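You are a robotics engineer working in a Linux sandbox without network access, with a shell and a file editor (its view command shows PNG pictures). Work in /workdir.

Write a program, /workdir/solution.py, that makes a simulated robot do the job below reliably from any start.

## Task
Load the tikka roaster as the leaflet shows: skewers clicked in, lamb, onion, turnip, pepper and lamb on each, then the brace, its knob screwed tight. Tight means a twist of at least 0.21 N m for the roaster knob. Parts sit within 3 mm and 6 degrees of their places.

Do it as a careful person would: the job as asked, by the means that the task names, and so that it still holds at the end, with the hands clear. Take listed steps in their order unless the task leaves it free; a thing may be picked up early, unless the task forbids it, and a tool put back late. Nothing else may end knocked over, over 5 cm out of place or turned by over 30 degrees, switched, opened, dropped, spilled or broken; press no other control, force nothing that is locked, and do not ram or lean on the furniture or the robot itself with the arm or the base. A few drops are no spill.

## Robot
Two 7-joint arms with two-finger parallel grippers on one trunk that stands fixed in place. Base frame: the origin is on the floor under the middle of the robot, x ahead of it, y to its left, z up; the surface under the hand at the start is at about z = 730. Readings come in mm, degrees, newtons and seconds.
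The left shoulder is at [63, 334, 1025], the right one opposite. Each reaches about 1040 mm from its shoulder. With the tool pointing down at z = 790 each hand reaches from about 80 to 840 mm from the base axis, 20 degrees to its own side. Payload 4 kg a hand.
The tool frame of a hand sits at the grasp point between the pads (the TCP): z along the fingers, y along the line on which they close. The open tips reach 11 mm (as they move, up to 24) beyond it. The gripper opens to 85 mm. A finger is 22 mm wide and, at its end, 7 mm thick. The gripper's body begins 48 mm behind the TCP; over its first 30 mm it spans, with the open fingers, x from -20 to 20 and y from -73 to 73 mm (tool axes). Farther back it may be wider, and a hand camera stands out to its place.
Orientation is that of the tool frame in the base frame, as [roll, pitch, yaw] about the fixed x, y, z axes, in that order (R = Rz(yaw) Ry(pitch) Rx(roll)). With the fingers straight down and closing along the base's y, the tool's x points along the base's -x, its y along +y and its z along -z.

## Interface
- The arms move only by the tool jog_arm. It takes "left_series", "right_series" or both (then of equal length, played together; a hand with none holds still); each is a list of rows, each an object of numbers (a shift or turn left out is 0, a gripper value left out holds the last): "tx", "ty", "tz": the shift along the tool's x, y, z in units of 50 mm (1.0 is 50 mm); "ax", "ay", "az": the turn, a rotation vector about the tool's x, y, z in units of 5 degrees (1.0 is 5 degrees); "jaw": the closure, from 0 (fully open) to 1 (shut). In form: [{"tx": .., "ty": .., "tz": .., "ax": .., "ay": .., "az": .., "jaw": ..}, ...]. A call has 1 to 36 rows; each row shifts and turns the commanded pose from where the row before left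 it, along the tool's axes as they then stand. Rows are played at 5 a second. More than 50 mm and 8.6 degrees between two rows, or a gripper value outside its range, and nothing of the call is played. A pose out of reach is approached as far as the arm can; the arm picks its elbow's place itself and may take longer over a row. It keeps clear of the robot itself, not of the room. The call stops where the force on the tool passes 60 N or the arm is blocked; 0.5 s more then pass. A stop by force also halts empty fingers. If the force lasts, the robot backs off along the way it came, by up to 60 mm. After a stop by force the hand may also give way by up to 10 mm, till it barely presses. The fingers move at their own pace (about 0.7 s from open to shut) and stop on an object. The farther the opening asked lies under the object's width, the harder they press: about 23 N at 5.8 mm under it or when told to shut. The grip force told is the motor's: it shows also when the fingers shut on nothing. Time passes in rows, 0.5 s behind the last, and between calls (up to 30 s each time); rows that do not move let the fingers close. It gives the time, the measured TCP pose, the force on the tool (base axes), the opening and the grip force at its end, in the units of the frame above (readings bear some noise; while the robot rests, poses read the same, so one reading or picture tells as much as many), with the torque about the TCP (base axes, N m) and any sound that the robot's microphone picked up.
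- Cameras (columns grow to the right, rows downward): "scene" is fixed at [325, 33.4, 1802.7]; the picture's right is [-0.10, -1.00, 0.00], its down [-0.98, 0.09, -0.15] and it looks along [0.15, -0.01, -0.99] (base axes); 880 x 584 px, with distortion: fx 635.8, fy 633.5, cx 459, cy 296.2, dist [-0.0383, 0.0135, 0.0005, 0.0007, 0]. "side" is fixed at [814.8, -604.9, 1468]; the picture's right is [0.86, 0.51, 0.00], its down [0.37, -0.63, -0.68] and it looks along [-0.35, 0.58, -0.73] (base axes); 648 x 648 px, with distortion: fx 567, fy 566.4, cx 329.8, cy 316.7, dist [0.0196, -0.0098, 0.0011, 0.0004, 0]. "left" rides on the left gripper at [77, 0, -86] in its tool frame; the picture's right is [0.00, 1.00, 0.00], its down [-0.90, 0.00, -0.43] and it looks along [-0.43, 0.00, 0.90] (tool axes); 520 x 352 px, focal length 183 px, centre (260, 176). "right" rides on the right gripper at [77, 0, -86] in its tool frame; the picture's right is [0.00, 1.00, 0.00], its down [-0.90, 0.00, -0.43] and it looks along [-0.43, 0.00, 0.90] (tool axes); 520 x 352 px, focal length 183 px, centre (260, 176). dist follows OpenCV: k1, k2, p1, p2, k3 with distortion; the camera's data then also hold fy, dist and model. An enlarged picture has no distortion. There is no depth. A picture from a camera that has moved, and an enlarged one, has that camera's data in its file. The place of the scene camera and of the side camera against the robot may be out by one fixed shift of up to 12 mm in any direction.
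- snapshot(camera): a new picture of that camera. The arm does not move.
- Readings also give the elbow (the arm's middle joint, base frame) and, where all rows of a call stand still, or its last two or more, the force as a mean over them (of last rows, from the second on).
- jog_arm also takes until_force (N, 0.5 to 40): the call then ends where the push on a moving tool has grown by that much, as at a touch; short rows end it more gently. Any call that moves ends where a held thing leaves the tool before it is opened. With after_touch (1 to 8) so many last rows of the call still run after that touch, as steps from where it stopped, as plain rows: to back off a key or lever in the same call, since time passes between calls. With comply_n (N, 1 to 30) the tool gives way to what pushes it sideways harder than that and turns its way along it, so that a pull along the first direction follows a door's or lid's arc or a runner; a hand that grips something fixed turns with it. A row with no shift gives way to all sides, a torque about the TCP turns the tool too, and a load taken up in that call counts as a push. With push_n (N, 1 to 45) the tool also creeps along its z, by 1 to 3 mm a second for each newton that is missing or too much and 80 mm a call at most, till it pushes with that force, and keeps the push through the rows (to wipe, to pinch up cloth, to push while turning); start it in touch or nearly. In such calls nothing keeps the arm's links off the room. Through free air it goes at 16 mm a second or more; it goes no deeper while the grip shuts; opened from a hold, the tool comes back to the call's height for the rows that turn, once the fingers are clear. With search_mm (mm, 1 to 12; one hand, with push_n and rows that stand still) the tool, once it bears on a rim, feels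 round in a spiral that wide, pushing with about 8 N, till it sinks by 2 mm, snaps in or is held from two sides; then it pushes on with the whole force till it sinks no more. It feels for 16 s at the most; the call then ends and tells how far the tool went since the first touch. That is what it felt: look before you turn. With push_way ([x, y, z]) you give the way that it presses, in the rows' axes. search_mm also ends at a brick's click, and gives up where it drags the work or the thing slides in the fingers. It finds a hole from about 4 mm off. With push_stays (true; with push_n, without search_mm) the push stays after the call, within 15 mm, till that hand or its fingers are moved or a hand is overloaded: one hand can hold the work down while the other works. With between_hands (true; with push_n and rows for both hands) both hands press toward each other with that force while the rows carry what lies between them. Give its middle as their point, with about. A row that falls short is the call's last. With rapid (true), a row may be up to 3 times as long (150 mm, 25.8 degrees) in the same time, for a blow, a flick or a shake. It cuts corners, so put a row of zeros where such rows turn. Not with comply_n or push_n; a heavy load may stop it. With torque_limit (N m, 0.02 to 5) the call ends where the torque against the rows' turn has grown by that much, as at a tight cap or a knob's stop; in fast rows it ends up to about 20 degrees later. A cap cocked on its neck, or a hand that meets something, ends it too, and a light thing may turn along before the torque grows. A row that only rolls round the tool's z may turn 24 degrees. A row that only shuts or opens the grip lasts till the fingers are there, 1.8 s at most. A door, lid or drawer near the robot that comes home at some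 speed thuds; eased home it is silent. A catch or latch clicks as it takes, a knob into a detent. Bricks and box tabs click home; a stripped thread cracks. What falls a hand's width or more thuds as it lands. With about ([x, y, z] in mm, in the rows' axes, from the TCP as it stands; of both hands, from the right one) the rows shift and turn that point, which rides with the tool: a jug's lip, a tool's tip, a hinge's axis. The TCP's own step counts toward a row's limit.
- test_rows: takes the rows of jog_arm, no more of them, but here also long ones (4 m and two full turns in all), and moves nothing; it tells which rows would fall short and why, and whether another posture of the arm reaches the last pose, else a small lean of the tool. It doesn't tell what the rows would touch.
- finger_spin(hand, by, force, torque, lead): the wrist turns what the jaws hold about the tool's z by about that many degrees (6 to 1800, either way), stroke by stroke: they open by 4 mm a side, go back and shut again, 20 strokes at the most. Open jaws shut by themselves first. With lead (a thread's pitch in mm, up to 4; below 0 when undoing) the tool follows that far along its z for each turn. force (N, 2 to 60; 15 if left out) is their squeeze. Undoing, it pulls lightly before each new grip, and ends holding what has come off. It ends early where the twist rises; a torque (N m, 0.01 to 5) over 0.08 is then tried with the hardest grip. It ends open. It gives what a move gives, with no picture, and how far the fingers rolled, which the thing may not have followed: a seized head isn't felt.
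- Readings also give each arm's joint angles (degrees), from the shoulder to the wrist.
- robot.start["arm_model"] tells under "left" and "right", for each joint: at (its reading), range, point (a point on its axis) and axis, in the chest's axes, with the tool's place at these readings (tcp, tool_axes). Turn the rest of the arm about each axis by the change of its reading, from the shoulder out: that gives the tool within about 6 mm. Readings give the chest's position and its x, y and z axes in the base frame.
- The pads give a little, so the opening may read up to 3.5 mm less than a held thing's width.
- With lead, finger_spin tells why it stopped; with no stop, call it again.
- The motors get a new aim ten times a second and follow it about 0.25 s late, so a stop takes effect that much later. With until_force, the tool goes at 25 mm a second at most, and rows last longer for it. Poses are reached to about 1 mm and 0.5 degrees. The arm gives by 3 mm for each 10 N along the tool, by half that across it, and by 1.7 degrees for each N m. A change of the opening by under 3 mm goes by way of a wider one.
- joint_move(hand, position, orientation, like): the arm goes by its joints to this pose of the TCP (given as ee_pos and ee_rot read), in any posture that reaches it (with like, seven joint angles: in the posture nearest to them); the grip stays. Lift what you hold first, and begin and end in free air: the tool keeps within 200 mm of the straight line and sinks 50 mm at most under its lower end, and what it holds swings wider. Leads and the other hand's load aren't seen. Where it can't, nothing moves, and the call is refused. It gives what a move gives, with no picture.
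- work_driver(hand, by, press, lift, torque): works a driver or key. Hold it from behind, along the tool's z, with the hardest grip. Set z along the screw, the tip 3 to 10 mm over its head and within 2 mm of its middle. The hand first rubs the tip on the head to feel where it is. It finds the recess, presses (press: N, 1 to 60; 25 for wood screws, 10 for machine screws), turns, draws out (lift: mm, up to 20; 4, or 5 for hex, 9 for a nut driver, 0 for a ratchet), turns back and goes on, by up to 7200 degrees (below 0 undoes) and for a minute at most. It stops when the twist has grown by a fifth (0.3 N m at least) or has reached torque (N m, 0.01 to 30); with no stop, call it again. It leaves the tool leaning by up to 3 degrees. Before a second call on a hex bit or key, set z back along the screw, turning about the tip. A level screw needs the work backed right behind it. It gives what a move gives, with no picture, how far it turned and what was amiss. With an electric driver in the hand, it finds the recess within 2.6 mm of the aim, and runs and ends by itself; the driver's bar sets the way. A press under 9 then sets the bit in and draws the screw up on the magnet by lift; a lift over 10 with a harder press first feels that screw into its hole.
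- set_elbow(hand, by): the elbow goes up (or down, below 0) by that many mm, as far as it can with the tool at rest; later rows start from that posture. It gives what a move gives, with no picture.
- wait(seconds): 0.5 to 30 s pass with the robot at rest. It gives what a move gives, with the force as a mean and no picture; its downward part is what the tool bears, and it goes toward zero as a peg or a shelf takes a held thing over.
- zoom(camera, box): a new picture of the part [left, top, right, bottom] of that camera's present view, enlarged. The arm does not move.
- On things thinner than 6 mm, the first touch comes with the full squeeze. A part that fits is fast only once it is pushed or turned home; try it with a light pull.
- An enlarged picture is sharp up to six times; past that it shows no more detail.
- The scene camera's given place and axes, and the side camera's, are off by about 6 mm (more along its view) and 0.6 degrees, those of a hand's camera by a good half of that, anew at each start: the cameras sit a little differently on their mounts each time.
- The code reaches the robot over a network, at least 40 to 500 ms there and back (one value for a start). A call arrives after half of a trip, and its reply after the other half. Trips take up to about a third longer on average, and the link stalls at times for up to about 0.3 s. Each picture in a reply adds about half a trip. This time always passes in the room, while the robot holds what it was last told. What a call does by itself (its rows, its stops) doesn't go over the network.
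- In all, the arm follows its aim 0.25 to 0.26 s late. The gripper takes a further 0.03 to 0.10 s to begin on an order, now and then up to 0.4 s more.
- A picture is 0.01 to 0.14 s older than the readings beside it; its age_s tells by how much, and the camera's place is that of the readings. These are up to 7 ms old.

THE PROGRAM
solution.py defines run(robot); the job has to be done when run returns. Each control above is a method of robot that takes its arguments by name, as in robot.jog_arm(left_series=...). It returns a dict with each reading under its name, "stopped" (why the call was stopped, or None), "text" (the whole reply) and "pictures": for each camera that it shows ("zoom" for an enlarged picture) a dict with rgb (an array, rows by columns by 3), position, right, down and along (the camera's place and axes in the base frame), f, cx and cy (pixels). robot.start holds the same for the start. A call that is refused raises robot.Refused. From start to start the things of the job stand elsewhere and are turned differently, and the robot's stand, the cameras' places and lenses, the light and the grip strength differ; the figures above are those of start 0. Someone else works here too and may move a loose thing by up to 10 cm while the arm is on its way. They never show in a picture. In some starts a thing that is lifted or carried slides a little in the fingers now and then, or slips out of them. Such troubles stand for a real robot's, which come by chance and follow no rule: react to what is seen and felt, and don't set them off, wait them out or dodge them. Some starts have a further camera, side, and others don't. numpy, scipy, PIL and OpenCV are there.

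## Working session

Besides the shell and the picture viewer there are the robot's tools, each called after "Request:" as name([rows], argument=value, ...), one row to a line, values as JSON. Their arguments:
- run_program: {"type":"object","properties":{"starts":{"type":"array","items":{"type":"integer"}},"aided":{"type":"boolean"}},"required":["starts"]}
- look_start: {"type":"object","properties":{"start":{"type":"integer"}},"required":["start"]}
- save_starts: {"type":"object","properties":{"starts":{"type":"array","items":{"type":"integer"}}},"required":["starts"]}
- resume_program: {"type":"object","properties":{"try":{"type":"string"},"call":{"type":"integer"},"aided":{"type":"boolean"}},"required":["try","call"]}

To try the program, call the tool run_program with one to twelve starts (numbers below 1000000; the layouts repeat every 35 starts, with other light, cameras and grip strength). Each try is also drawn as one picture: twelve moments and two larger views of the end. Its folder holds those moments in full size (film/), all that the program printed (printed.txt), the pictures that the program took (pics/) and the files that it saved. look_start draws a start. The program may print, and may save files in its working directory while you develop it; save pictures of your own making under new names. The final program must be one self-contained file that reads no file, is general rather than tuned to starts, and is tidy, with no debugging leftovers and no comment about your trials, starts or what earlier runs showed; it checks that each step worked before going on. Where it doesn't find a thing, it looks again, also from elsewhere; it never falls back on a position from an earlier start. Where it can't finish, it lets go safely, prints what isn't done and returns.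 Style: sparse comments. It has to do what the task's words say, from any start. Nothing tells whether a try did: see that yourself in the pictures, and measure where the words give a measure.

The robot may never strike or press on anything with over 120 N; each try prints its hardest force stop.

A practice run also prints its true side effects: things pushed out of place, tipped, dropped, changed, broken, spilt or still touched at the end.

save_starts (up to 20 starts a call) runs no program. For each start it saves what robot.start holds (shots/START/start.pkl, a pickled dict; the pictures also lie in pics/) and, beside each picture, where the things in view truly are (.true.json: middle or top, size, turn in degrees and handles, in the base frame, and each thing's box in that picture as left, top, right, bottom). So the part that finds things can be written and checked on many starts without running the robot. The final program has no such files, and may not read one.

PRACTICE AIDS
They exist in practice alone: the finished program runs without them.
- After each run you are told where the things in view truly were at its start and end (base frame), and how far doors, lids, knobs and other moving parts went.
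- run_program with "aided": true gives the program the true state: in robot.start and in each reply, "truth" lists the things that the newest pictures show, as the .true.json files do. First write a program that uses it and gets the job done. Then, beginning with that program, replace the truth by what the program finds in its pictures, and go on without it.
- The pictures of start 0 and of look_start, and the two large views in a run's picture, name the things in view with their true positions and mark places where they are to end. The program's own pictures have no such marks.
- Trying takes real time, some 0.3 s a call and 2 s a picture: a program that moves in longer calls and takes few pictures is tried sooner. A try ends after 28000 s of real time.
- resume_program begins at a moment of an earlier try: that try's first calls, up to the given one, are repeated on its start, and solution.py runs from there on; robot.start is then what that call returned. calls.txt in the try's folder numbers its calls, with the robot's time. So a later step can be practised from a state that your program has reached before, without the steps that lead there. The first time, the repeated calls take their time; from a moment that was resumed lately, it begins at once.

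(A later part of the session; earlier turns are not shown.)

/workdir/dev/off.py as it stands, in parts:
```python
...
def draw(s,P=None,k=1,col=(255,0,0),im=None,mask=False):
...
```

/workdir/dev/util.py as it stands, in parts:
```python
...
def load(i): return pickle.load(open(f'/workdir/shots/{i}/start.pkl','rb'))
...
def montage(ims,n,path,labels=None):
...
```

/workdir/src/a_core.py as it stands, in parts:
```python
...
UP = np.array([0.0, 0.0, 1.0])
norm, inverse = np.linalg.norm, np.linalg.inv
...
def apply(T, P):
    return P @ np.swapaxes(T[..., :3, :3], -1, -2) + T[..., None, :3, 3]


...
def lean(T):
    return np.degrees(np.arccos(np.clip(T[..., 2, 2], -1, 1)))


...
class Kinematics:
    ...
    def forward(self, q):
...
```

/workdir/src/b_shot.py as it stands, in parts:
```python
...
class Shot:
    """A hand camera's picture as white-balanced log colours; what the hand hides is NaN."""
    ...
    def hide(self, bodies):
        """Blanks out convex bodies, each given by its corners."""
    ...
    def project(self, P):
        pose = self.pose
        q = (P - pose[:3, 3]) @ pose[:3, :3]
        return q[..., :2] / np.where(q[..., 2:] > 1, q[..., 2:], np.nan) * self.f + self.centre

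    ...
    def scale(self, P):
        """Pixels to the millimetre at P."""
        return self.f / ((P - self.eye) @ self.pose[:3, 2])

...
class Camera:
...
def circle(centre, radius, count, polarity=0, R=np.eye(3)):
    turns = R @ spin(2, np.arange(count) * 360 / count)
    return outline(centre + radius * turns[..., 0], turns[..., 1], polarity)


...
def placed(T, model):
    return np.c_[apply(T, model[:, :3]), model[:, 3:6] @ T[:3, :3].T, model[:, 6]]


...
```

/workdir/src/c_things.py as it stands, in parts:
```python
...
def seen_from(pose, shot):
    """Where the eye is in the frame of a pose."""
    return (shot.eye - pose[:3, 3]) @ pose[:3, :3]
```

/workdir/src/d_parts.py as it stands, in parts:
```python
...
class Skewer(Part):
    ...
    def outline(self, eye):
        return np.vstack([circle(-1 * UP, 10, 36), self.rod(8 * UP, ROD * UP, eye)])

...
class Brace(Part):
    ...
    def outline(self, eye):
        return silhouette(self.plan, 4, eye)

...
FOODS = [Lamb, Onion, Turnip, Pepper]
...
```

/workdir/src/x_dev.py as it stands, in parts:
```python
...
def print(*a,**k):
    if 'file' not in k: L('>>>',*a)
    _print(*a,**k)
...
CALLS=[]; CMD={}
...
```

```bash
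cd /workdir/runs; c(){ cut -c1-${3:-230} 017_start$1/log.txt | sed -n "$2"; echo; }; c 29 '1,$p' 300; for s in 8 26 21 10; do echo S$s; grep -n -m1 -B6 "didn't get" 017_start$s/log.txt | cut -c1-260; done; echo S18;  grep -n -m1 -B4 "stopped on" 017_start18/log.txt | cut -c1-260
```

```text
   0.0    0 SURVEY
   9.3    2   swing r [ 370. -130. 1010.] h0 t0 dq 148 off 4 dt 9.3
  12.8    7   swing r [ 570. -130. 1010.] h0 t25 dq 29 off 2 dt 3.5
  17.6   12   swing r [ 350. -380. 1010.] h0 t0 dq 53 off 6 dt 4.8
  22.2   13    joint_move | stopped (left hand): the arm was blocked (upper arm on something outside) [519.1 268.5 993.3] F [-0.1  0.  -0.4]
  22.2   13 >>> Stopped: the left arm was stopped on its way.
  25.6   14    joint_move | stopped (left hand): the arm was blocked (upper arm on something outside) [499.8 268.  999.2] F [ 0.4 -0.2  1.2]
  25.6   14 >>> While standing back: the left arm was stopped on its way.
  25.6   14 >>> Not done: skewer, skewer, skewer, lamb, lamb, lamb, onion, onion, onion, turnip, turnip, turnip, pepper, pepper, pepper, lamb, lamb, lamb, brace, knob
  25.6   14 END real 25

S8
123- 361.9  222   shows lamb 1 True []
124- 361.9  222 CHOOSE onion [ 840. -266.  738.] doubt 0.07 lean 0 left 14
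125- 361.9  222   picking onion cost 29.80 r [ 837.8 -273.1  756.2] h73 t40 open 50 held [-6.   0.  18.7]  1.4s
126- 368.7  224   swing l [ 350.  320. 1010.] h0 t0 dq 86 off 6 dt 6.8
127- 375.4  226   swing r [ 761.3 -249.6  976.2] h73 t40 dq 100 off 1 dt 6.7
128- 377.5  228    jog_arm right hand out of reach, approached as far as the arm can: row 2 (row 2: joint 4 at its end (1 is at the shoulder); short by 20.0 mm and 0.0 degrees) | None [ 818.1 -267.9  975.4] F [-0.5  0.1  0.1]
129: 377.5  228 >>> Trying again: the right hand didn't get where it was sent.
S26
175- 575.2  317   shows onion 2 True []
176- 575.2  317 CHOOSE turnip [ 876.  -254.   740.5] doubt 0.11 lean 0 left 11
177- 575.2  317   picking turnip cost 29.91 r [ 874.3 -259.2  756.3] h72 t40 open 46 held [-6.   0.  15.6]  0.5s
178- 582.8  319   swing l [ 350.  320. 1010.] h0 t0 dq 101 off 6 dt 7.6
179- 589.7  321   swing r [ 798.2 -234.5  976.3] h72 t40 dq 98 off 2 dt 6.9
180- 592.2  323    jog_arm right hand out of reach, approached as far as the arm can: row 2 (row 2: joint 4 at its end (1 is at the shoulder); short by 24.0 mm and 0.0 degrees) | None [ 826.  -243.   976.2] F [-0.5 -0.4  0.6]
181: 592.2  323 >>> Trying again: the right hand didn't get where it was sent.
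S21
301- 775.0  546   picking lamb cost 0.57 r [362.8 238.2 757. ] h136 t30 open 49 held [-6.  -0.  12.7]  0.6s
302- 778.8  549   locate lamb True [362.1 238.9 743. ] d [ 0.2 -0.1  0. ] lean 0 ['m0.60 l3'] err [ 0.1 -0.1  0. ] tilt 0 pic 171
303- 778.8  549   picking lamb cost 1.07 r [362.9 238.1 757. ] h135 t30 open 49 held [-6.  -0.  12.7]  0.6s
304- 784.1  551   at grip off [ 0.8 -0.4 -0.4]
305- 789.5  556   grasp lamb w 31.6 F 7.4 force [-0.7  0.1 -0.9]
306- 792.7  557    jog_arm | stopped in row 11 (right hand): the arm was blocked (hand on the other arm) [353.8 230.1 912.4] F [-0.2 -2.  -7.1]
307: 792.7  557 >>> Trying again: the right hand didn't get where it was sent.
S10
59- 202.9  109   at grip off [-0.7  0.2 -0.9]
60- 204.1  110   grasp skewer w 4.9 F 23.5 force [ 0.2 -0.1  0.5]
61- 211.2  113   swing r [ 538.    56.  1083.5] h61 t20 dq 50 off 1 dt 4.2
62- 211.2  114   follow skewer True d [ 3.2 -0.2  1.1] turn [ 0.1 -1.7  0. ] [0.3]  pic 42
63- 211.2  115   roaster q 0.83 [579.3 130.9] d [-0.1  0.1] 0.2 pic 43
64- 213.9  116    jog_arm right hand out of reach, approached as far as the arm can: row 4 (row 4: joint 4 at its end (1 is at the shoulder); short by 7.0 mm and 0.0 degrees) | None [ 598.7  173.7 1084.3] F [ 0.2 -0.9  0.2]
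65: 213.9  116 >>> Trying again: the right hand didn't get where it was sent.
S18
116- 429.5  208   grasp lamb w 32.9 F 11.7 force [-0.5 -0.5 -0.9]
117- 432.4  209   route [1.3, 1.8]
118- 442.1  211   swing l [ 531.9  205.4 1049.7] h-6 t69 dq 123 off 4 dt 9.7
119- 445.2  212    joint_move | stopped (left hand): the arm was blocked (upper arm on something outside) [ 568.7  205.3 1034.1] F [ 0.3 -0.1 -0.5]
120: 445.2  212 >>> Trying again: the left arm was stopped on its way.
```

```bash
cd /workdir/runs; for s in 13 16 18 24 21 3; do echo S$s; grep -n -m2 -B9 "turnip didn't\|onion didn't" 017_start$s/log.txt | grep -v "roaster q\|swing\|picking\|>>>"| cut -c1-200 | head -12; done
```

```text
S13
183- 517.4  317   at grip off [ 0.3 -1.  -0.9]
184- 521.7  321   grasp turnip w 30.8 F 14.6 force [ 0.6 -0.2  0. ]
186- 529.0  325   follow turnip True d [3.3 0.1 1.7] turn [0. 0. 0.] [] err [ 3.6  2.1 -0.7] tilt 0 pic 105
188- 531.3  328   follow turnip True d [ 5.1 -0.3  2.2] turn [0. 0. 0.] [] err [ 8.5  4.8 -0.9] tilt 0 pic 107
190- 535.4  332    jog_arm | stopped in row 6 (left hand): touch [589.4 123.5 922.2] F [-0.1 -1.1  0.3]
191- 535.4  332   enter turnip False l [589.1 123.3 831.3] h30 t22 slot 0 want 40 got 90.9 side [ 0.2 -0.2] [0.3 0.2] F [-0.1 -1.1  0.3] sq 14
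194- 540.8  336   follow turnip True d [2.  0.7 0.8] turn [0. 0. 0.] [] err [8.5 8.1 0.2] tilt 0 pic 109
196- 542.8  339   follow turnip True d [ 0.4 -0.3  0. ] turn [0. 0. 0.] [] err [ 8.3  7.9 -0.2] tilt 0 pic 111
198- 546.1  342    jog_arm | stopped in row 7 (left hand): touch [589.6  23.1 922.3] F [-0.2  0.7  0.3]
199- 546.1  342   enter turnip False l [588.4  22.8 831.2] h45 t22 slot 2 want 40 got 91.1 side [-0.5 -0. ] [1.2 0.3] F [-0.2  0.7  0.3] sq 14
S16
206- 622.0  368   at grip off [-0.5  1.3  0.6]
207- 628.2  373   grasp turnip w 30.4 F 13.0 force [ 0.6  0.7 -0.6]
209- 636.5  377   follow turnip True d [10.8 -0.1  6. ] turn [0. 0. 0.] [] err [10.7  4.7 -0.4] tilt 0 pic 118
211- 638.8  380   follow turnip True d [ 0.2 -0.3 -0.1] turn [0. 0. 0.] [] err [10.9  5.5  0.3] tilt 0 pic 120
213- 644.8  385    jog_arm | stopped in row 7 (left hand): touch [515.3  70.  923.4] F [ 0.2 -0.6 -0.4]
214- 644.8  385   enter turnip False l [515.4  71.  832.1] h25 t30 slot 1 want 32 got 91.3 side [-0.5  0.9] [-0.1 -1. ] F [ 0.2 -0.6 -0.4] sq 13
216- 647.9  388   follow turnip True d [-0.4 -0.3 -0.4] turn [0. 0. 0.] [] err [ 9.7  4.8 -0.1] tilt 3 pic 122
218- 650.2  391   follow turnip True d [0.6 0.5 0.1] turn [0. 0. 0.] [] err [11.1  5.1  0.6] tilt 3 pic 124
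220- 655.9  396    jog_arm | stopped in row 6 (left hand): touch [515.5  72.1 923. ] F [-0.6  0.2 -0.7]
221- 655.9  396   enter turnip False l [515.4  71.7 831.7] h25 t30 slot 1 want 8 got 91.3 side [-0.4 -0.2] [0.1 0.4] F [-0.6  0.2 -0.7] sq 13
S18
199- 711.2  351   at grip off [-1.6 -2.1 -3.1]
200- 715.7  354   grasp turnip w 30.2 F 11.1 force [-1.2 -0.1  4.5]
202- 722.7  358   follow turnip True d [-0.4 -0.2 -0.2] turn [0. 0. 0.] [] err [-0.3 -0.2  1.2] tilt 2 pic 109
204- 726.5  361   follow turnip True d [ 9.1 -0.9  3.8] turn [0. 0. 0.] [] err [8.2 6.  1.1] tilt 2 pic 111
206- 734.2  366    jog_arm | stopped in row 6 (right hand): touch [631.   73.6 923.4] F [-0.5 -0.7  1.3]
207- 734.2  366   enter turnip False r [630.2  73.4 830.6] h29 t22 slot 0 want 40 got 92.8 side [ 0.6 -1.3] [0.8 0.2] F [-0.5 -0.7  1.3] sq 12
210- 739.7  370   follow turnip True d [ 1.9 -0.2  0.9] turn [0. 0. 0.] [] err [10.6  3.6  1.2] tilt 2 pic 113
212- 743.1  373   follow turnip True d [-0.2  0.9 -0.2] turn [0. 0. 0.] [] err [11.3  3.3  0.8] tilt 2 pic 115
214- 748.1  376    jog_arm | stopped in row 6 (right hand): touch [542.9  28.7 923.2] F [ 0.3 -0.1  1.5]
215- 748.1  376   enter turnip False r [542.4  29.  830.6] h15 t22 slot 2 want 40 got 92.6 side [0.2 0.3] [ 0.5 -0.3] F [ 0.3 -0.1  1.5] sq 12
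S24
185- 549.3  339   at grip off [ 0.5 -2.6 -0.3]
186- 552.4  342   grasp turnip w 30.3 F 11.1 force [-0.2  0.1  0.6]
187- 557.5  345   follow turnip True d [ 0.3 -0.2  0.2] turn [0. 0. 0.] [] err [-0.2  0.8  0.1] tilt 0 pic 109
189- 559.8  348   follow turnip True d [4.  0.6 2.5] turn [0. 0. 0.] [] err [-1.4  5.1 -0.3] tilt 0 pic 111
191- 564.7  352    jog_arm | stopped in row 6 (right hand): touch [606.6  16.3 922.7] F [ 0.6  0.1 -0.1]
192- 564.7  352   enter turnip False r [605.6  16.6 831.5] h110 t30 slot 0 want 40 got 91.2 side [-0.1 -0.5] [ 1.  -0.3] F [ 0.6  0.1 -0.1] sq 11
194- 567.5  355   follow turnip True d [ 0.  -0.1  0.1] turn [0. 0. 0.] [] err [-2.2  5.8 -0.6] tilt 0 pic 113
196- 569.9  358   follow turnip True d [ 0.8 -0.2  0.5] turn [0. 0. 0.] [] err [-2.2  5.9 -0.3] tilt 0 pic 115
198- 575.9  363    jog_arm | stopped in row 7 (right hand): touch [606.9  15.9 922.7] F [-0.6  0.   0.8]
199- 575.9  363   enter turnip False r [606.3  15.5 831.6] h110 t30 slot 0 want 8 got 91.1 side [-0.1 -0.1] [0.6 0.4] F [-0.6  0.   0.8] sq 11
S21
182- 505.9  325   at grip off [-0.7 -0.5  0.4]
183- 510.6  330   grasp turnip w 30.0 F 10.4 force [0.  0.3 0.3]
185- 516.4  334   follow turnip True d [-0.3 -0.2 -0.1] turn [0. 0. 0.] [] err [-0.5 -0.3  0.4] tilt 0 pic 105
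187- 518.6  337   follow turnip True d [4.5 3.  2. ] turn [0. 0. 0.] [] err [ 2.7  4.7 -0.3] tilt 0 pic 107
189- 521.6  340    jog_arm | stopped in row 6 (right hand): touch [587.2 114.3 923.6] F [-1.1 -0.7  1. ]
190- 521.6  340   enter turnip False r [586.9 115.1 832.2] h89 t22 slot 1 want 40 got 91.4 side [-0.2  0. ] [ 0.3 -0.8] F [-1.1 -0.7  1. ] sq 10
S3
131- 391.5  239   at grip off [ 0.7 -0.1  0.5]
132- 394.9  242   grasp onion w 34.0 F 12.9 force [0.7 0.8 0.4]
134- 402.0  246   follow onion True d [1.7 0.5 0.9] turn [0. 0. 0.] [] err [1.9 0.1 1.8] tilt 1 pic 78
136- 404.1  249   follow onion True d [ 0.1  0.8 -0.1] turn [0. 0. 0.] [] err [ 2.1 -1.   1.7] tilt 1 pic 80
138- 410.6  254    jog_arm | stopped in row 12 (right hand): touch [490.8  75.4 909.8] F [ 2.  -0.5 -0.8]
139- 410.6  254   enter onion False r [489.8  75.6 814.2] h12 t30 slot 1 want 0 got 95.6 side [-0.3 -0.3] [ 1.  -0.2] F [ 2.  -0.5 -0.8] sq 13
--
171- 488.0  307   at grip off [ 1.8 -1.5  0.6]
172- 491.1  310   grasp onion w 34.0 F 12.3 force [ 0.9 -0.5  0.7]
174- 497.4  314   follow onion True d [ 0.8 -0.5  0.4] turn [0. 0. 0.] [] err [ 0.1  0.5 -0.7] tilt 0 pic 100
176- 499.8  317   follow onion True d [-5.1 -0.4 -2.6] turn [0. 0. 0.] [] err [-4.3 -1.2  0.4] tilt 0 pic 102
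178- 505.5  322    jog_arm | stopped in row 7 (right hand): touch [592.1 121.6 923.6] F [ 0.7 -0.1  0.8]
```

```bash
cd /workdir/runs; grep -h REFUSED 017_start*/log.txt | sed 's/REFUSED joint_move//; s/nothing moved//; s/array//g' | cut -c12-260 | awk '!s[substr($0,1,70)]++' | head -20
```

```text
  it found no way there;  {'position': ([464., 307., 977.]), 'like': ([ 31.,  58., -59.,  52.,  38.,  60.,  16.])} [ 21.4  31.2  -1.2  81.7 -22.   56.4  68. ]
  it found no way there;  {'position': ([304., 315., 977.]), 'like': ([ 32.,  56., -76.,  75.,  62.,  58., -17.])} [44.9 26.4  0.2 69.3 17.9 89.3 15.3]
  it found no way there;  {'position': ([236., 277., 976.]), 'like': ([ 22.,  57., -76.,  83.,  35.,  47.,  33.])} [ 31.1  50.4 -53.3  77.7  10.1  39.6  52.2]
  it found no way there;  {'position': ([ 430., -300., 1090.]), 'like': ([-52.,  21., -79.,  89.,  21.,  87., -28.])} [ 31.1  50.4 -53.3  77.7  10.1  39.6  52.2]
  it found no way there;  {'position': ([ 350., -380., 1010.]), 'like': ([ -80.,   34., -107.,  113.,   33.,   80.,  -37.])} [ 31.1  50.4 -53.3  77.7  10.1  39.6  52.2]
  it found no way there;  {'position': ([960., 293., 975.]), 'like': ([  2.,  74., -20.,   0.,  20., 106., -94.])} [  36.2   43.9  -37.6   71.    52.    89.8 -124.9]
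  it found no way there;  {'position': ([800., 288., 977.]), 'like': ([ -6.,  72.,   0.,   0., -23., 108.,  86.])} [ 68.3  17.3  73.9  89.5 -16.5  85.7   6.2]
  it found no way there;  {'position': ([437., 216., 986.]), 'like': ([ 60.,  23.,  89., 131., 107., -68., -58.])} [ 13.5  19.9   1.3 109.2  55.3  33.9 -89. ]
  it found no way there;  {'position': ([522., 187., 989.]), 'like': ([  7.,  71.,  21.,  24., -49., 141., 132.])} [ 65.9  20.   79.8 111.3 -35.   44.1  30.2]
  it found no way there;  {'position': ([591.,  36., 992.]), 'like': ([ 18.,  79.,   0.,   0., -37., 143., -69.])} [ 22.4  21.    0.1  81.4   8.5  65.2 -34.1]
  it found no way there;  {'position': ([528., -76., 977.]), 'like': ([ 24.,  26.,  21., 103., 119., -56., -71.])} [ 25.7  57.1 -63.5  69.4  67.   43.7 -27.5]
```

```bash
cd /workdir; cat >> dev/off.py <<'E'
class Run:
    def __init__(s,d):
        s.d=d=d if '/' in d else '/workdir/runs/'+d.replace('_','_start'); s.SH,s.EV,s.CALLS=pickle.load(open(d+'/dev.pkl','rb'))
        s.files=sorted([f for f in glob.glob(d+'/pics/*.png') if '/000_' not in f],key=lambda f:int(os.path.basename(f).split('_')[0])); s.name=d.split('start')[1]
    def shot(s,i,hide=True):
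        x=s.SH[i]; c=Camera(); c.mount=x['mount']; c.calibrated=x['cal']; c.white=x['white']
        o=Shot(dict(rgb=cv2.imread(s.files[i])[...,::-1].copy(),f=x['f'],cx=x['c'][0],cy=x['c'][1]),c,x['tool'],x['opening']); o.truth=x['truth']; o.opening=x['opening']; o.n=x['n']; o.hand=x['hand']
        if hide and x['hid']: o.hide(x['hid'])
        return o
def runs(p): return [Run(d) for d in sorted(glob.glob('/workdir/runs/%s_*'%p),key=lambda d:int(d.split('start')[1]))]
KINDS={k.__name__:k for k in (Skewer,Brace,Knob,*FOODS)}
def near(truth,kind,at): return min([t for t in truth if kind.lower() in t['name']],key=lambda t:norm(t['centre']-at))
E
cat > dev/s1.py <<'E'
from off import *
for R in runs('017'):
    print(R.name,len(R.SH),len(R.files),end=': ')
    first=None;out=[]
    for e in R.EV:
        if e['name']=='locate': first=None
        if e['name']=='follow' and issubclass(KINDS[e['kind']],Piece):
            x=R.SH[e['shots'][0]]; T=x['tool']
            if first is None: first=inverse(T)@e['before']; out.append([e['kind'][:2]])
            at=(T@first)[:3,3]; t=near(x['truth'],e['kind'],at)
            d=(t['centre']-at)@(T@first)[:3,:3]
            if len(out[-1])<4: out[-1].append('%.0f,%.0f,%.0f/%d'%(*d,t['tilt']))
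    print(' | '.join(' '.join(o) for o in out[:15]).replace('-0','0'))
E
cd dev; python s1.py
```

```text
3 350 350: La 0,0,-2/4 -1,1,-1/4 | La 0,-1,0/1 -1,0,0/1 | La 1,-1,0/1 1,0,0/0 | On 0,0,-2/1 0,0,-2/1 0,0,-1/1 | On 0,0,0/0 0,0,0/0 | On 1,0,1/0 0,0,0/0 0,0,1/0 | Tu 0,0,1/0 -1,0,0/0 | Tu 0,0,-1/3 -1,-1,-1/3 | Tu 1,0,0/0 0,0,0/0 | Pe 0,0,0/0 1,-1,0/0 | Pe 0,0,0/0 0,1,0/0 | Pe 0,0,0/0 -1,0,0/0 | La 1,0,0/0 1,0,0/0 | La 1,0,-1/2 0,0,-1/3
7 119 119: 
8 85 85: La 0,0,0/0 0,0,0/0 | La 0,0,0/1 0,0,0/0 | La 1,0,0/0 1,0,0/0
10 97 97: 
13 303 303: La 0,0,0/0 -1,0,0/0 | La 0,0,0/3 0,0,-1/3 | La 1,0,0/0 1,0,0/0 | On 0,0,0/0 0,0,0/0 | On 0,1,0/0 0,0,-1/0 | On -1,0,0/0 0,0,0/0 | Tu 0,0,0/0 -1,0,1/0 0,0,-1/0 | Tu 1,0,0/5 1,0,0/5 | Tu -1,0,0/0 0,0,0/0 | Pe 0,0,0/0 0,0,0/0 | Pe 0,0,0/0 1,-1,0/0 | Pe -1,0,0/0 -1,0,0/0 | La 0,0,0/0 -1,0,1/0 | La 0,1,0/0 0,1,0/0 | La -1,0,0/0 -1,0,0/0
16 422 422: La 0,0,0/0 -1,0,1/1 | La 1,0,0/2 1,0,1/2 | La 0,0,-1/0 1,0,0/0 | On 0,0,0/0 -1,-1,1/0 | On 1,0,0/0 0,0,0/0 | On 0,0,0/0 0,0,1/0 | Tu -1,-1,0/4 -1,0,-1/4 | Tu 1,0,1/0 0,0,0/0 1,0,1/3 | Tu 0,-1,1/0 1,0,0/0 0,0,0/0 | Tu 0,1,0/0 0,0,0/0 0,0,0/0 | Tu 0,0,0/3 0,0,0/3 0,0,0/3 | Tu 0,0,1/2 0,0,1/2 -1,1,-1/2 | Tu 0,0,0/0 0,1,0/3 0,0,0/2 | Tu 1,1,0/0 1,0,0/0 1,-1,0/0 | Tu 0,0,0/0 0,0,1/0 1,0,-1/0
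18 707 707: La 0,0,1/2 -1,0,1/2 | La -1,-1,-1/4 -2,-1,-1/7 | La 0,0,0/0 0,0,1/0 | On 1,0,0/0 0,1,0/0 | On 0,1,0/2 -1,0,1/2 | On 0,0,0/0 0,0,0/0 | Tu 0,0,-1/2 -1,0,-1/2 0,0,-1/2 | Tu 0,0,0/0 0,0,1/1 0,-1,1/0 | Tu -1,0,0/1 0,0,0/0 0,0,0/0 | Tu 1,1,-1/0 0,0,0/0 0,1,1/3 | Tu 1,1,0/0 0,0,1/0 0,0,-1/0 | Tu 0,1,0/0 -1,0,1/0 -2,-1,0/4 | Tu 0,0,0/0 0,1,1/0 1,0,0/0 | Tu 0,0,0/0 0,0,0/0 0,0,0/0 | Tu 0,0,0/0 0,1,0/0 0,0,0/0
21 172 172: La 0,0,-1/0 1,0,0/0 | La 0,0,0/0 0,-1,0/0 | La -1,0,0/0 -1,0,-1/0 | On 0,0,0/0 0,0,0/0 | On 0,0,0/0 -1,0,0/0 | On 0,0,0/0 0,0,0/0 | Tu 0,0,0/0 0,0,0/0 -1,0,0/0 | Tu -1,0,0/0 0,0,0/0 | Tu 0,0,0/0 0,0,0/0 | Pe 0,0,0/0 0,-1,0/0 | Pe 0,0,0/0 0,0,0/0 | Pe 1,0,0/0 1,0,-1/0 | La 2,0,1/0 2,0,0/0
24 429 429: La 0,0,0/0 1,0,-1/0 | La 0,0,0/0 0,0,-1/0 0,0,0/0 | La 1,-1,0/1 1,0,1/2 | On 0,0,0/0 0,0,0/0 | On 0,0,0/0 0,0,0/0 | On -1,0,0/0 -1,0,1/0 | Tu 0,0,0/0 0,0,0/0 -1,0,0/0 | Tu -1,0,0/1 -1,0,0/0 -1,0,1/0 | Tu 0,-1,0/0 0,0,1/0 0,0,1/0 | Tu 0,0,0/0 0,0,0/0 0,0,0/0 | Tu 1,0,0/0 1,0,0/0 1,1,0/0 | Tu 0,0,0/0 1,0,0/0 0,0,0/0 | Tu 0,-1,0/0 0,0,-1/0 0,0,0/0 | Tu 0,0,-1/0 1,0,0/0 1,0,0/0 | Tu 0,1,1/0 -1,0,0/0 0,0,0/0
25 56 56: La -1,0,-1/4 0,0,-1/4
26 112 112: La 1,0,0/0 1,0,1/0 | La 0,0,0/0 0,0,0/0 | La 1,0,0/0 0,0,0/0 | On 0,1,0/0 -1,0,0/0 | On 1,0,0/0 0,0,0/0 | On 0,0,0/0 1,0,0/0
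29 6 6: 
```

```bash
cd /workdir/dev; cat > s2.py <<'E'
from off import *
ims=[];lab=[]
for R in runs('017'):
    first=None;n={}
    for e in R.EV:
        if e['name']=='locate': first=None
        if e['name']=='follow' and issubclass(KINDS[e['kind']],Piece):
            x=R.SH[e['shots'][0]]; T=x['tool']
            if first is None: first=inverse(T)@e['before']; k=0
            k+=1
            if k==2 and R.name in('3','13','21') :
                n[e['kind']]=n.get(e['kind'],0)+1
                if n[e['kind']]>2: continue
                s=R.shot(e['shots'][0]); K=KINDS[e['kind']]; P=T@first
                pts=apply(P,circle(K.height/2*UP,4,16)[:,:3])
                im=draw(s,pts,1); c=s.project(P[:3,3]); r=32*s.scale(P[:3,3])
                M=np.array([[110/r,0,110-c[0]*110/r],[0,110/r,110-c[1]*110/r]]); ims.append(cv2.warpAffine(im,M,(220,220))); lab.append('%s %d t%.0f'%(R.name,e['shots'][0],180-lean(T)))
montage(ims,6,'../v/a.jpg',lab)
E
python s2.py
```

```text
(no output)
```

View /workdir/v/a.jpg

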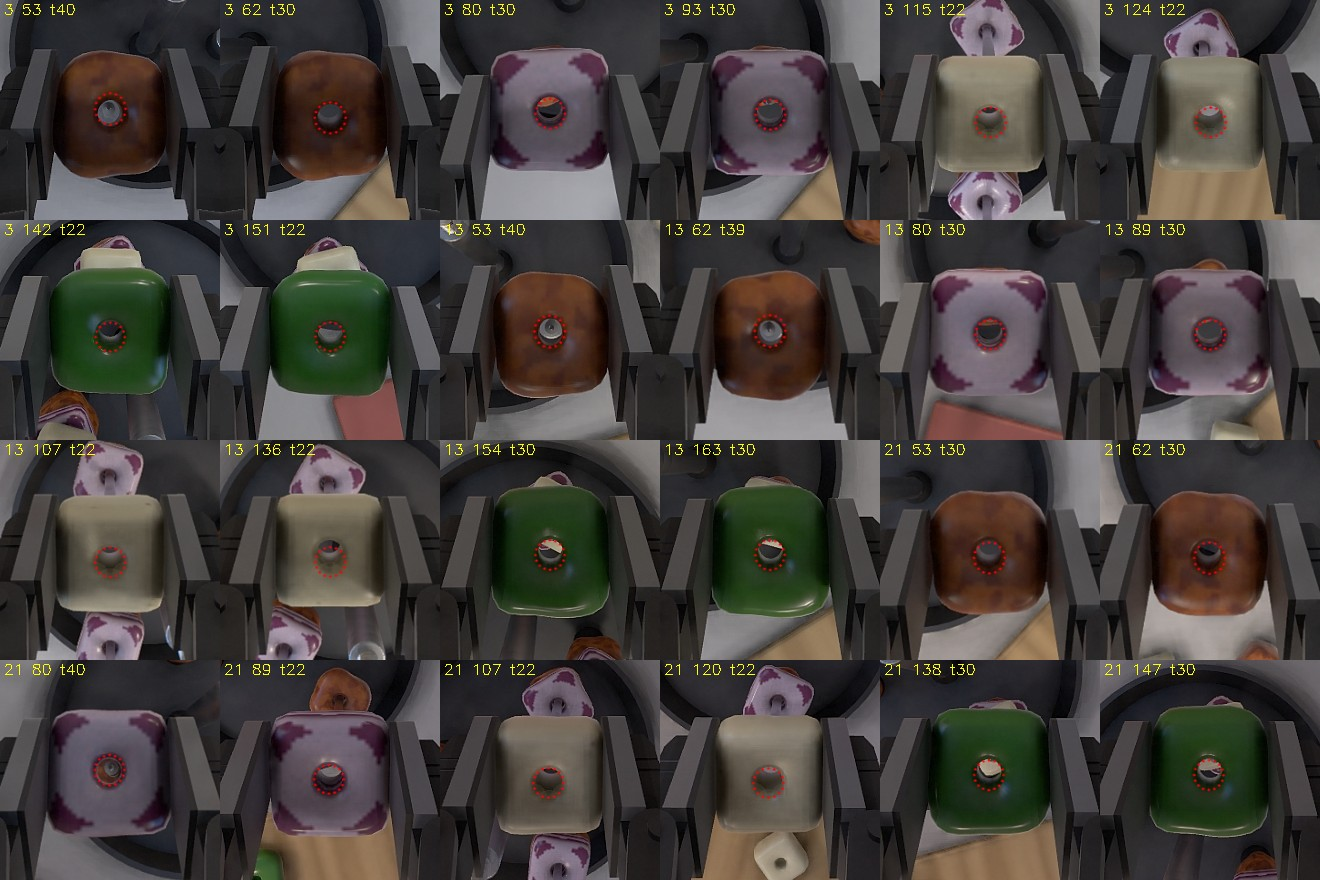

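```bash
cd /workdir/runs; for s in 7 16; do echo S$s; grep -n -m2 -B11 "skewer didn't" 017_start$s/log.txt | grep -v "roaster q\|swing\|picking\|>>>"| cut -c1-200 | head -14; done; echo; grep -A400 -m1 "CHOOSE brace" 017_start13/log.txt | grep -v "roaster q\|swing\|picking\|>>>" | cut -c1-190 | sed -n '1,22p'; tail -14 017_start13/log.txt | cut -c1-260
```

```text
S7
58- 196.0  107   locate skewer True [729.4 -95.4 761.9] d [ 0.1 -0.1  0.1] lean 3 [0.92, 0.94]  pic 41
60- 201.5  109   at grip off [-0.4 -1.7  0.7]
61- 202.8  110   grasp skewer w 4.7 F 25.6 force [ 0.1  0.  -0.3]
63- 208.8  114   follow skewer True d [ 1.5 -0.2  0.6] turn [ 0.1 -0.8  0. ] [0.5]  pic 42
65- 212.5  117   follow skewer True d [2.9 0.1 1. ] turn [-0.  -1.5 -0. ] [0.53]  pic 44
67- 220.4  122    jog_arm | stopped in row 15 (right hand): touch [511.5  77.6 897.6] F [ 0.  -0.6  1.1]
68- 220.4  122   enter skewer False r [511.   77.2 883.4] h45 t18 slot 1 want 0 got 14.2 side [-1. -0.] [0.5 0.4] F [ 0.  -0.6  1.1] sq 25
70- 223.9  125   follow skewer False d [-0.4 -0.1 -0.1] turn [ 0.   0.2 -0. ] [0.25]  pic 46
72- 227.6  128   follow skewer True d [ 3.3 -0.1  1. ] turn [ 0.1 -1.7  0. ] [0.47]  pic 48
74- 237.0  132   enter skewer False r [511.2  77.3 883.5] h45 t16 slot 1 want 0 got 2.3 side [-0.5 -0.3] [0.6 1. ] F [ 0.1 -0.5 -0.5] sq 25
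S16
57- 191.3  107   locate skewer True [ 719.  -186.9  761.9] d [-0.2  0.2  0.1] lean 3 [0.87, 0.93]  pic 41
59- 195.3  108   at grip off [ 0.1  0.3 -0. ]
60- 196.6  109   grasp skewer w 4.8 F 30.7 force [ 0.  -0.1  0.1]
62- 202.8  113   follow skewer True d [0.3 0.1 0.2] turn [-0.  -0.2 -0. ] [0.73]  pic 42
64- 206.4  116   follow skewer True d [0.3 0.1 0.1] turn [-0.  -0.1 -0. ] [0.73]  pic 44
66- 215.5  120   enter skewer False r [530.   76.6 882.7] h55 t20 slot 1 want 0 got 3.2 side [-0.   0.5] [-0.   0.3] F [ 0.  -0.3 -0.1] sq 31

 930.7  634 CHOOSE brace [706.  314.  752.4] doubt 0.00 lean 0 left 2
 930.7  634   route [0.0, 0.0]
 941.2  642   locate brace True [706.6 314.  753.1] d [ 0.6 -0.   0.7] lean 0 [0.74, 0.92]  pic 204
 946.8  646   locate brace True [706.5 314.1 752.7] d [-0.1  0.1 -0.4] lean 0 [0.74, 0.81]  pic 205
 950.6  647    jog_arm | stopped in row 15 (left hand): touch [676.1 310.8 771.8] F [-0.2 -0.4  0.8]
 951.6  648   at grip off [ 0.6 -0.5 -0.4]
 952.8  649   grasp brace w 12.0 F 37.7 force [-0.3  1.2 -0.4]
 958.3  653   follow brace True d [-0.  -0.1  0.7] turn [ 0.1 -0.   0.1] [0.79]  pic 206
 960.0  656   follow brace True d [-0.1  0.   0.1] turn [ 0.1 -0.2 -0.1] [0.78]  pic 208
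 967.6  660    jog_arm | stopped in row 24 (left hand): touch [539.5  80.1 906.8] F [-0.1  0.4  0.6]
 967.6  660   enter brace True l [539.6  80.7 906.8] h-0 t-0 slot 0 want 0 got -0.0 side [-0.2 -0.2] [-0.1 -0.6] F [-0.1  0.4  0.6] sq 38
 971.1  664   shows brace 0 True [0.91]
 971.1  664 CHOOSE knob [326. 104. 740.] doubt 0.00 lean 0 left 1
 977.0  670   locate knob True [324.1 101.1 739.4] d [-1.9 -2.9 -0.6] lean 0 [0.71]  pic 213
 981.0  673   locate knob True [324.  101.  739.8] d [-0.1 -0.1  0.4] lean 0 [0.68]  pic 214
 985.7  674   at grip off [-0.1  0.2 -0.2]
 987.4  675   grasp knob w 30.6 F 37.2 force [0.1 0.2 0.4]
 993.3  679   follow knob True d [-2.6 -0.  -0.3] turn [ 0. -0.  0.] [0.94]  pic 215
 995.1  682   follow knob True d [-0.2 -0.  -0. ] turn [ 0. -0.  0.] [0.94]  pic 217
1000.8  687    jog_arm | stopped in row 9 (left hand): touch [573.2  79.9 925.6] F [-0.1  0.   1. ]
1000.8  687   enter knob False l [572.6  80.4 919.8] h0 t-0 slot 0 want 0 got 5.8 side [ 0.3 -0.5] [ 0.6 -0.5] F [-0.1  0.   1. ] sq 37
1003.3  690   follow knob True d [-0. -0.  0.] turn [ 0. -0.  0.] [0.94]  pic 219
1229.2  910   picking knob cost 0.43 l [394.8 -16.3 756.2] h-15 t-0 open 50 held [ 0. -0. 16.]  0.3s
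1232.8  911   at grip off [0.1 0.7 1.3]
1234.0  912   grasp knob w 30.7 F 37.5 force [ 0.8  0.  -0.5]
1238.3  915   follow knob False d [0.6 0.  0.1] turn [-0. -0.  0.] [0.05]  pic 299
1238.3  916   roaster q 0.69 [570.   80.3] d [-0.1 -0.2] 0.0 pic 300
1240.1  918   follow knob True d [ 0.1 -0.1  0. ] turn [-0. -0. -0.] [0.43]  pic 301
1240.1  919   roaster q 0.74 [569.9  80.7] d [-0.1  0.5] -0.3 pic 302
1243.9  920   enter knob True l [568.8  80.6 921.5] h0 t0 slot 0 want 0 got -3.7 side [-0.3  0.2] [ 0.9 -0.4] F [-0.6  0.4  0.4] sq 37
1308.1  921    finger_spin fingers rolled: 940.0 | None [570.4  80.  915. ] F [ 0.   0.6 -0.1]
1368.8  922    finger_spin fingers rolled: 710.0 | None [569.9  80.4 912.8] F [ 0.8 -0.1  0.3]
1424.0  923    finger_spin fingers rolled: 501.0 | the twist at the wrist rose to the torque asked for [569.5  79.9 911.3] F [-0.1  0.   0.6]
1436.1  927   swing l [ 350.  320. 1010.] h0 t0 dq 98 off 6 dt 6.1
1436.1  927 >>> The roaster is loaded and its knob is tight.
1436.1  927 END real 1872
```

```bash
cd /workdir/dev; cat > s3.py <<'E'
from off import *
ims=[];lab=[]
def add(R,e,k=1):
    s=R.shot(e['shots'][-1]); K=KINDS[e['kind']]; im=None
    for P,col in ((e['before'],(0,255,0)),(e['after'],(255,0,0))):
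        im=draw(s,placed(P,K(P).outline(seen_from(P,s)))[:,:3],1,col,im)
    ims.append(im[:,60:460]); lab.append('%s %d'%(R.name,e['shots'][-1]))
R=Run('017_7'); F=[e for e in R.EV if e['name']=='follow']
for e in F[2:3]+F[4:7]: add(R,e)
R=Run('017_16'); F=[e for e in R.EV if e['name']=='follow']
for e in F[4:5]: add(R,e)
R=Run('017_13'); F=[e for e in R.EV if e['name'] in('follow','locate') and e['kind']=='Knob']
for e in F[1:4]+F[-1:]: add(R,e)
montage(ims,3,'../v/a.jpg',lab)
E
python s3.py
```

```text
(no output)
```

View /workdir/v/a.jpg

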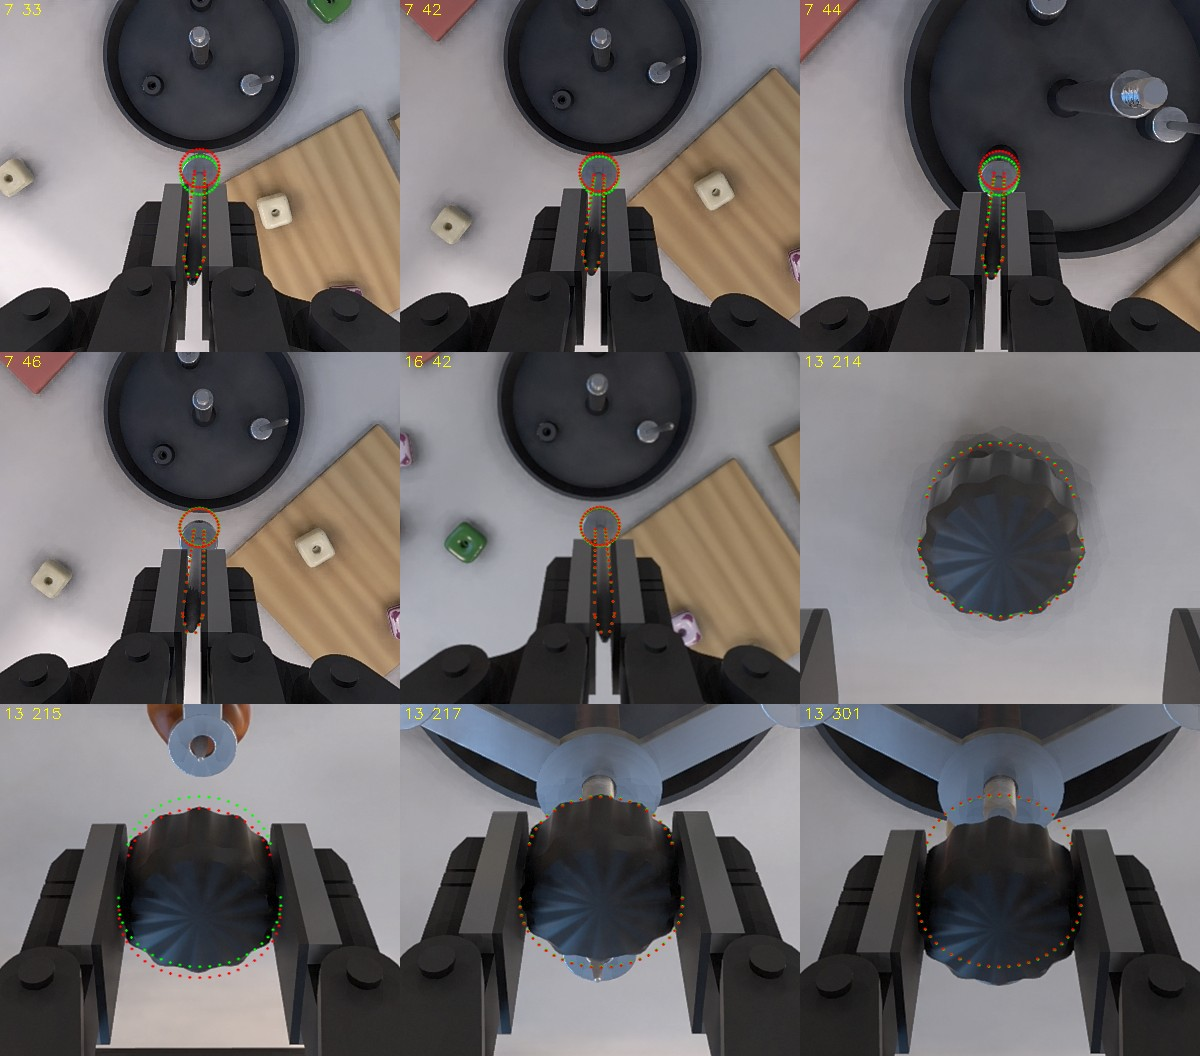

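```bash
cd /workdir/runs; grep -B12 -A14 -m1 "lamb left" 017_start3/log.txt | grep -v "roaster q" | cut -c1-180; cd ../dev; cat > s4.py <<'E'
from off import *
np.set_printoptions(precision=0)
for R in runs('017'):
    for i,(n,h,c,k,r) in enumerate(R.CALLS):
        if r.get('stopped') and 'upper arm' in r['stopped']:
            prev=[x for x in R.CALLS[:i] if x[1]==h]
            K=Kinematics(1,[0,0,1025]); q=np.array(r[h+'_joint angles'])
            print(R.name,'from',prev[-1][4][h+'_joint angles'] if prev else None,'like',np.array(k['like']),'\n  at',q,'elbow',r[h+'_elbow'],K.forward(q)[:2])
E
python s4.py; python - <<'E'
import sys; sys.path.insert(0,'/workdir/dev')
from util import *
np.set_printoptions(precision=0,suppress=True)
for i in range(35):
    s=load(i); print(i,np.array(s['left_joint angles'])[[0,1,2,6]],np.array(s['left_elbow'])[1],np.array(s['left_ee_pos'])[:2],end=' | ' if i%2==0 else '\n')
E
```

```text
 780.6  517   enter pepper True l [499.9  79.  852.1] h-63 t22 slot 1 want 25 got 24.1 side [0.5 0.2] [0.4 1. ] F [ 0.5 -0.3  0.1] sq 12
 785.1  521   shows pepper 1 True []
 785.1  521 CHOOSE lamb [648. 310. 743.] doubt 0.17 lean 0 left 5
 785.1  521   picking lamb cost 0.81 l [647.7 310.  756.3] h10 t12 open 49 held [-2.5  0.  13.1]  0.8s
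 790.8  523   swing l [633.8 388.7 976.3] h10 t12 dq 61 off 1 dt 5.7
 792.4  527   locate lamb True [645.2 309.5 743. ] d [-2.8 -0.5  0. ] lean 0 ['m0.54 l9'] err [-0.8 -0.5  0. ] tilt 0 pic 165
 792.4  527   picking lamb cost 0.49 l [645.  309.4 756.3] h11 t12 open 49 held [-2.5  0.  13.1]  0.6s
 796.4  530   locate lamb True [645.  309.4 743. ] d [-0.2 -0.   0. ] lean 0 ['m0.55 l9'] err [-1.  -0.6  0. ] tilt 0 pic 166
 796.4  530   picking lamb cost 0.65 l [644.7 309.4 756.3] h10 t12 open 49 held [-2.5  0.  13.1]  0.6s
 801.7  532   at grip off [-1.4 -3.5  1.3]
 807.6  537   grasp lamb w 32.5 F 3.1 force [0.2 0.6 0.3]
 812.5  539 >>> Trying again: the lamb left the fingers.
 813.6  540    jog_arm heard: thud | None [512.7 102.4 975.2] F [-0.1  0.7 -0.3]
 813.6  542 CHOOSE lamb [408. 244. 743.] doubt 0.20 lean 0 left 5
 813.6  542   picking lamb cost 0.99 l [408.  244.  754.6] h-27 t-0 open 49 held [ 0.   0.  11.6]  0.9s
 817.8  544   swing l [443.9 315.5 974.6] h-27 t-0 dq 31 off 3 dt 4.2
 820.4  549   locate lamb True [406.4 243.2 743. ] d [-1.6 -0.8  0. ] lean 0 ['m0.60 l15'] err [-0.6  0.2  0. ] tilt 0 pic 171
 820.4  549   picking lamb cost 0.89 l [406.4 243.2 754.6] h-25 t-0 open 49 held [ 0.   0.  11.6]  0.6s
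 824.4  552   locate lamb True [406.3 243.1 743. ] d [-0.1 -0.1  0. ] lean 0 ['m0.59 l12'] err [-0.7  0.1  0. ] tilt 0 pic 172
 824.4  552   picking lamb cost 1.06 l [406.3 243.1 754.6] h-24 t-0 open 49 held [ 0.   0.  11.6]  0.5s
 829.6  554   at grip off [1.4 1.3 1.2]
 835.5  559   grasp lamb w 32.4 F 12.8 force [-0.2  0.   0.1]
 842.2  562   swing l [507.6  90.1 976. ] h-18 t-0 dq 50 off 0 dt 4.0
 842.2  563   follow lamb True d [3.4 0.3 0.6] turn [0. 0. 0.] [] err [ 2.3 -0.9 -0.6] tilt 0 pic 173
 844.5  566   follow lamb True d [-0.1  0.3  0.2] turn [0. 0. 0.] [] err [ 1.6 -1.6 -1. ] tilt 0 pic 175
18 from [-44.0, 19.0, -65.7, 143.6, -13.1, -42.7, 20.8] like [ -2.  44.   0.  60. -28.  86. 112.] 
  at [-40.  23. -58. 137.  -6. -36.  24.] elbow [179.9, 440.2, 1414.8] (array([ 187.,  436., 1412.]), array([ 315.,  306., 1156.]))
29 from None like [-59.  21. -91. 110.  23.  72. -40.] 
  at [-25.  32. -50.  86.  23.  73. 117.] elbow [252.3, 423.7, 1385.0] (array([ 260.,  422., 1383.]), array([ 528.,  282., 1298.]))
29 from [-24.8, 31.6, -50.0, 85.7, 22.6, 73.0, 117.0] like [ -76.   21. -100.  113.   22.   72.  -31.] 
  at [-27.  29. -51.  89.  20.  72. 103.] elbow [235.7, 429.1, 1393.0] (array([ 241.,  422., 1393.]), array([ 510.,  286., 1303.]))
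0 [  38.   33.   63. -154.] 192.2 [526. 324.] | 1 [-24.  20. -43. 159.] 390.0 [466. 279.]
2 [-42.  27. -71. 149.] 459.8 [456. 295.] | 3 [ -2.  15. -32. 149.] 340.0 [426. 174.]
4 [ -3.  21. -24. 159.] 341.5 [492. 230.] | 5 [-16.  28. -50. 146.] 391.5 [500. 213.]
6 [  41.   27.   65. -155.] 204.7 [498. 333.] | 7 [-20.  24. -45. 153.] 395.5 [481. 253.]
8 [ -7.  27. -37. 150.] 358.5 [506. 198.] | 9 [-10.  16. -24. 166.] 354.7 [470. 273.]
10 [-29.  27. -48. 158.] 424.4 [494. 307.] | 11 [-12.  31. -44. 145.] 383.4 [503. 205.]
12 [-14.  23. -39. 155.] 376.0 [488. 238.] | 13 [ -9.  18. -25. 164.] 355.3 [476. 262.]
14 [-10.  16. -24. 166.] 355.4 [471. 271.] | 15 [ -4.  20. -22. 162.] 346.8 [486. 244.]
16 [  24.   26.   41. -161.] 256.8 [521. 349.] | 17 [-30.  19. -67. 142.] 403.4 [411. 206.]
18 [-26.  21. -66. 139.] 403.1 [417. 193.] | 19 [ -9.  27. -35. 151.] 365.6 [498. 217.]
20 [-10.  27. -40. 150.] 371.2 [501. 211.] | 21 [-19.  25. -42. 153.] 392.0 [481. 252.]
22 [ -8.  22. -28. 159.] 355.6 [487. 241.] | 23 [-31.  25. -59. 151.] 428.2 [471. 271.]
24 [-13.  13. -22. 171.] 355.4 [452. 301.] | 25 [  29.   29.   46. -162.] 233.7 [538. 322.]
26 [-20.  20. -37. 161.] 379.5 [467. 278.] | 27 [-20.  29. -54. 145.] 405.1 [496. 221.]
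28 [  23.   24.   40. -162.] 265.5 [516. 357.] | 29 [-21.  36. -46. 154.] 424.3 [558. 287.]
30 [ -2.  20. -21. 161.] 340.2 [490. 234.] | 31 [  32.   25.   66. -148.] 236.7 [486. 404.]
32 [-22.  34. -42. 158.] 422.3 [550. 302.] | 33 [  30.   27.   52. -157.] 237.0 [519. 352.]
34 [  30.   24.   56. -152.] 249.8 [493. 387.] | 
```

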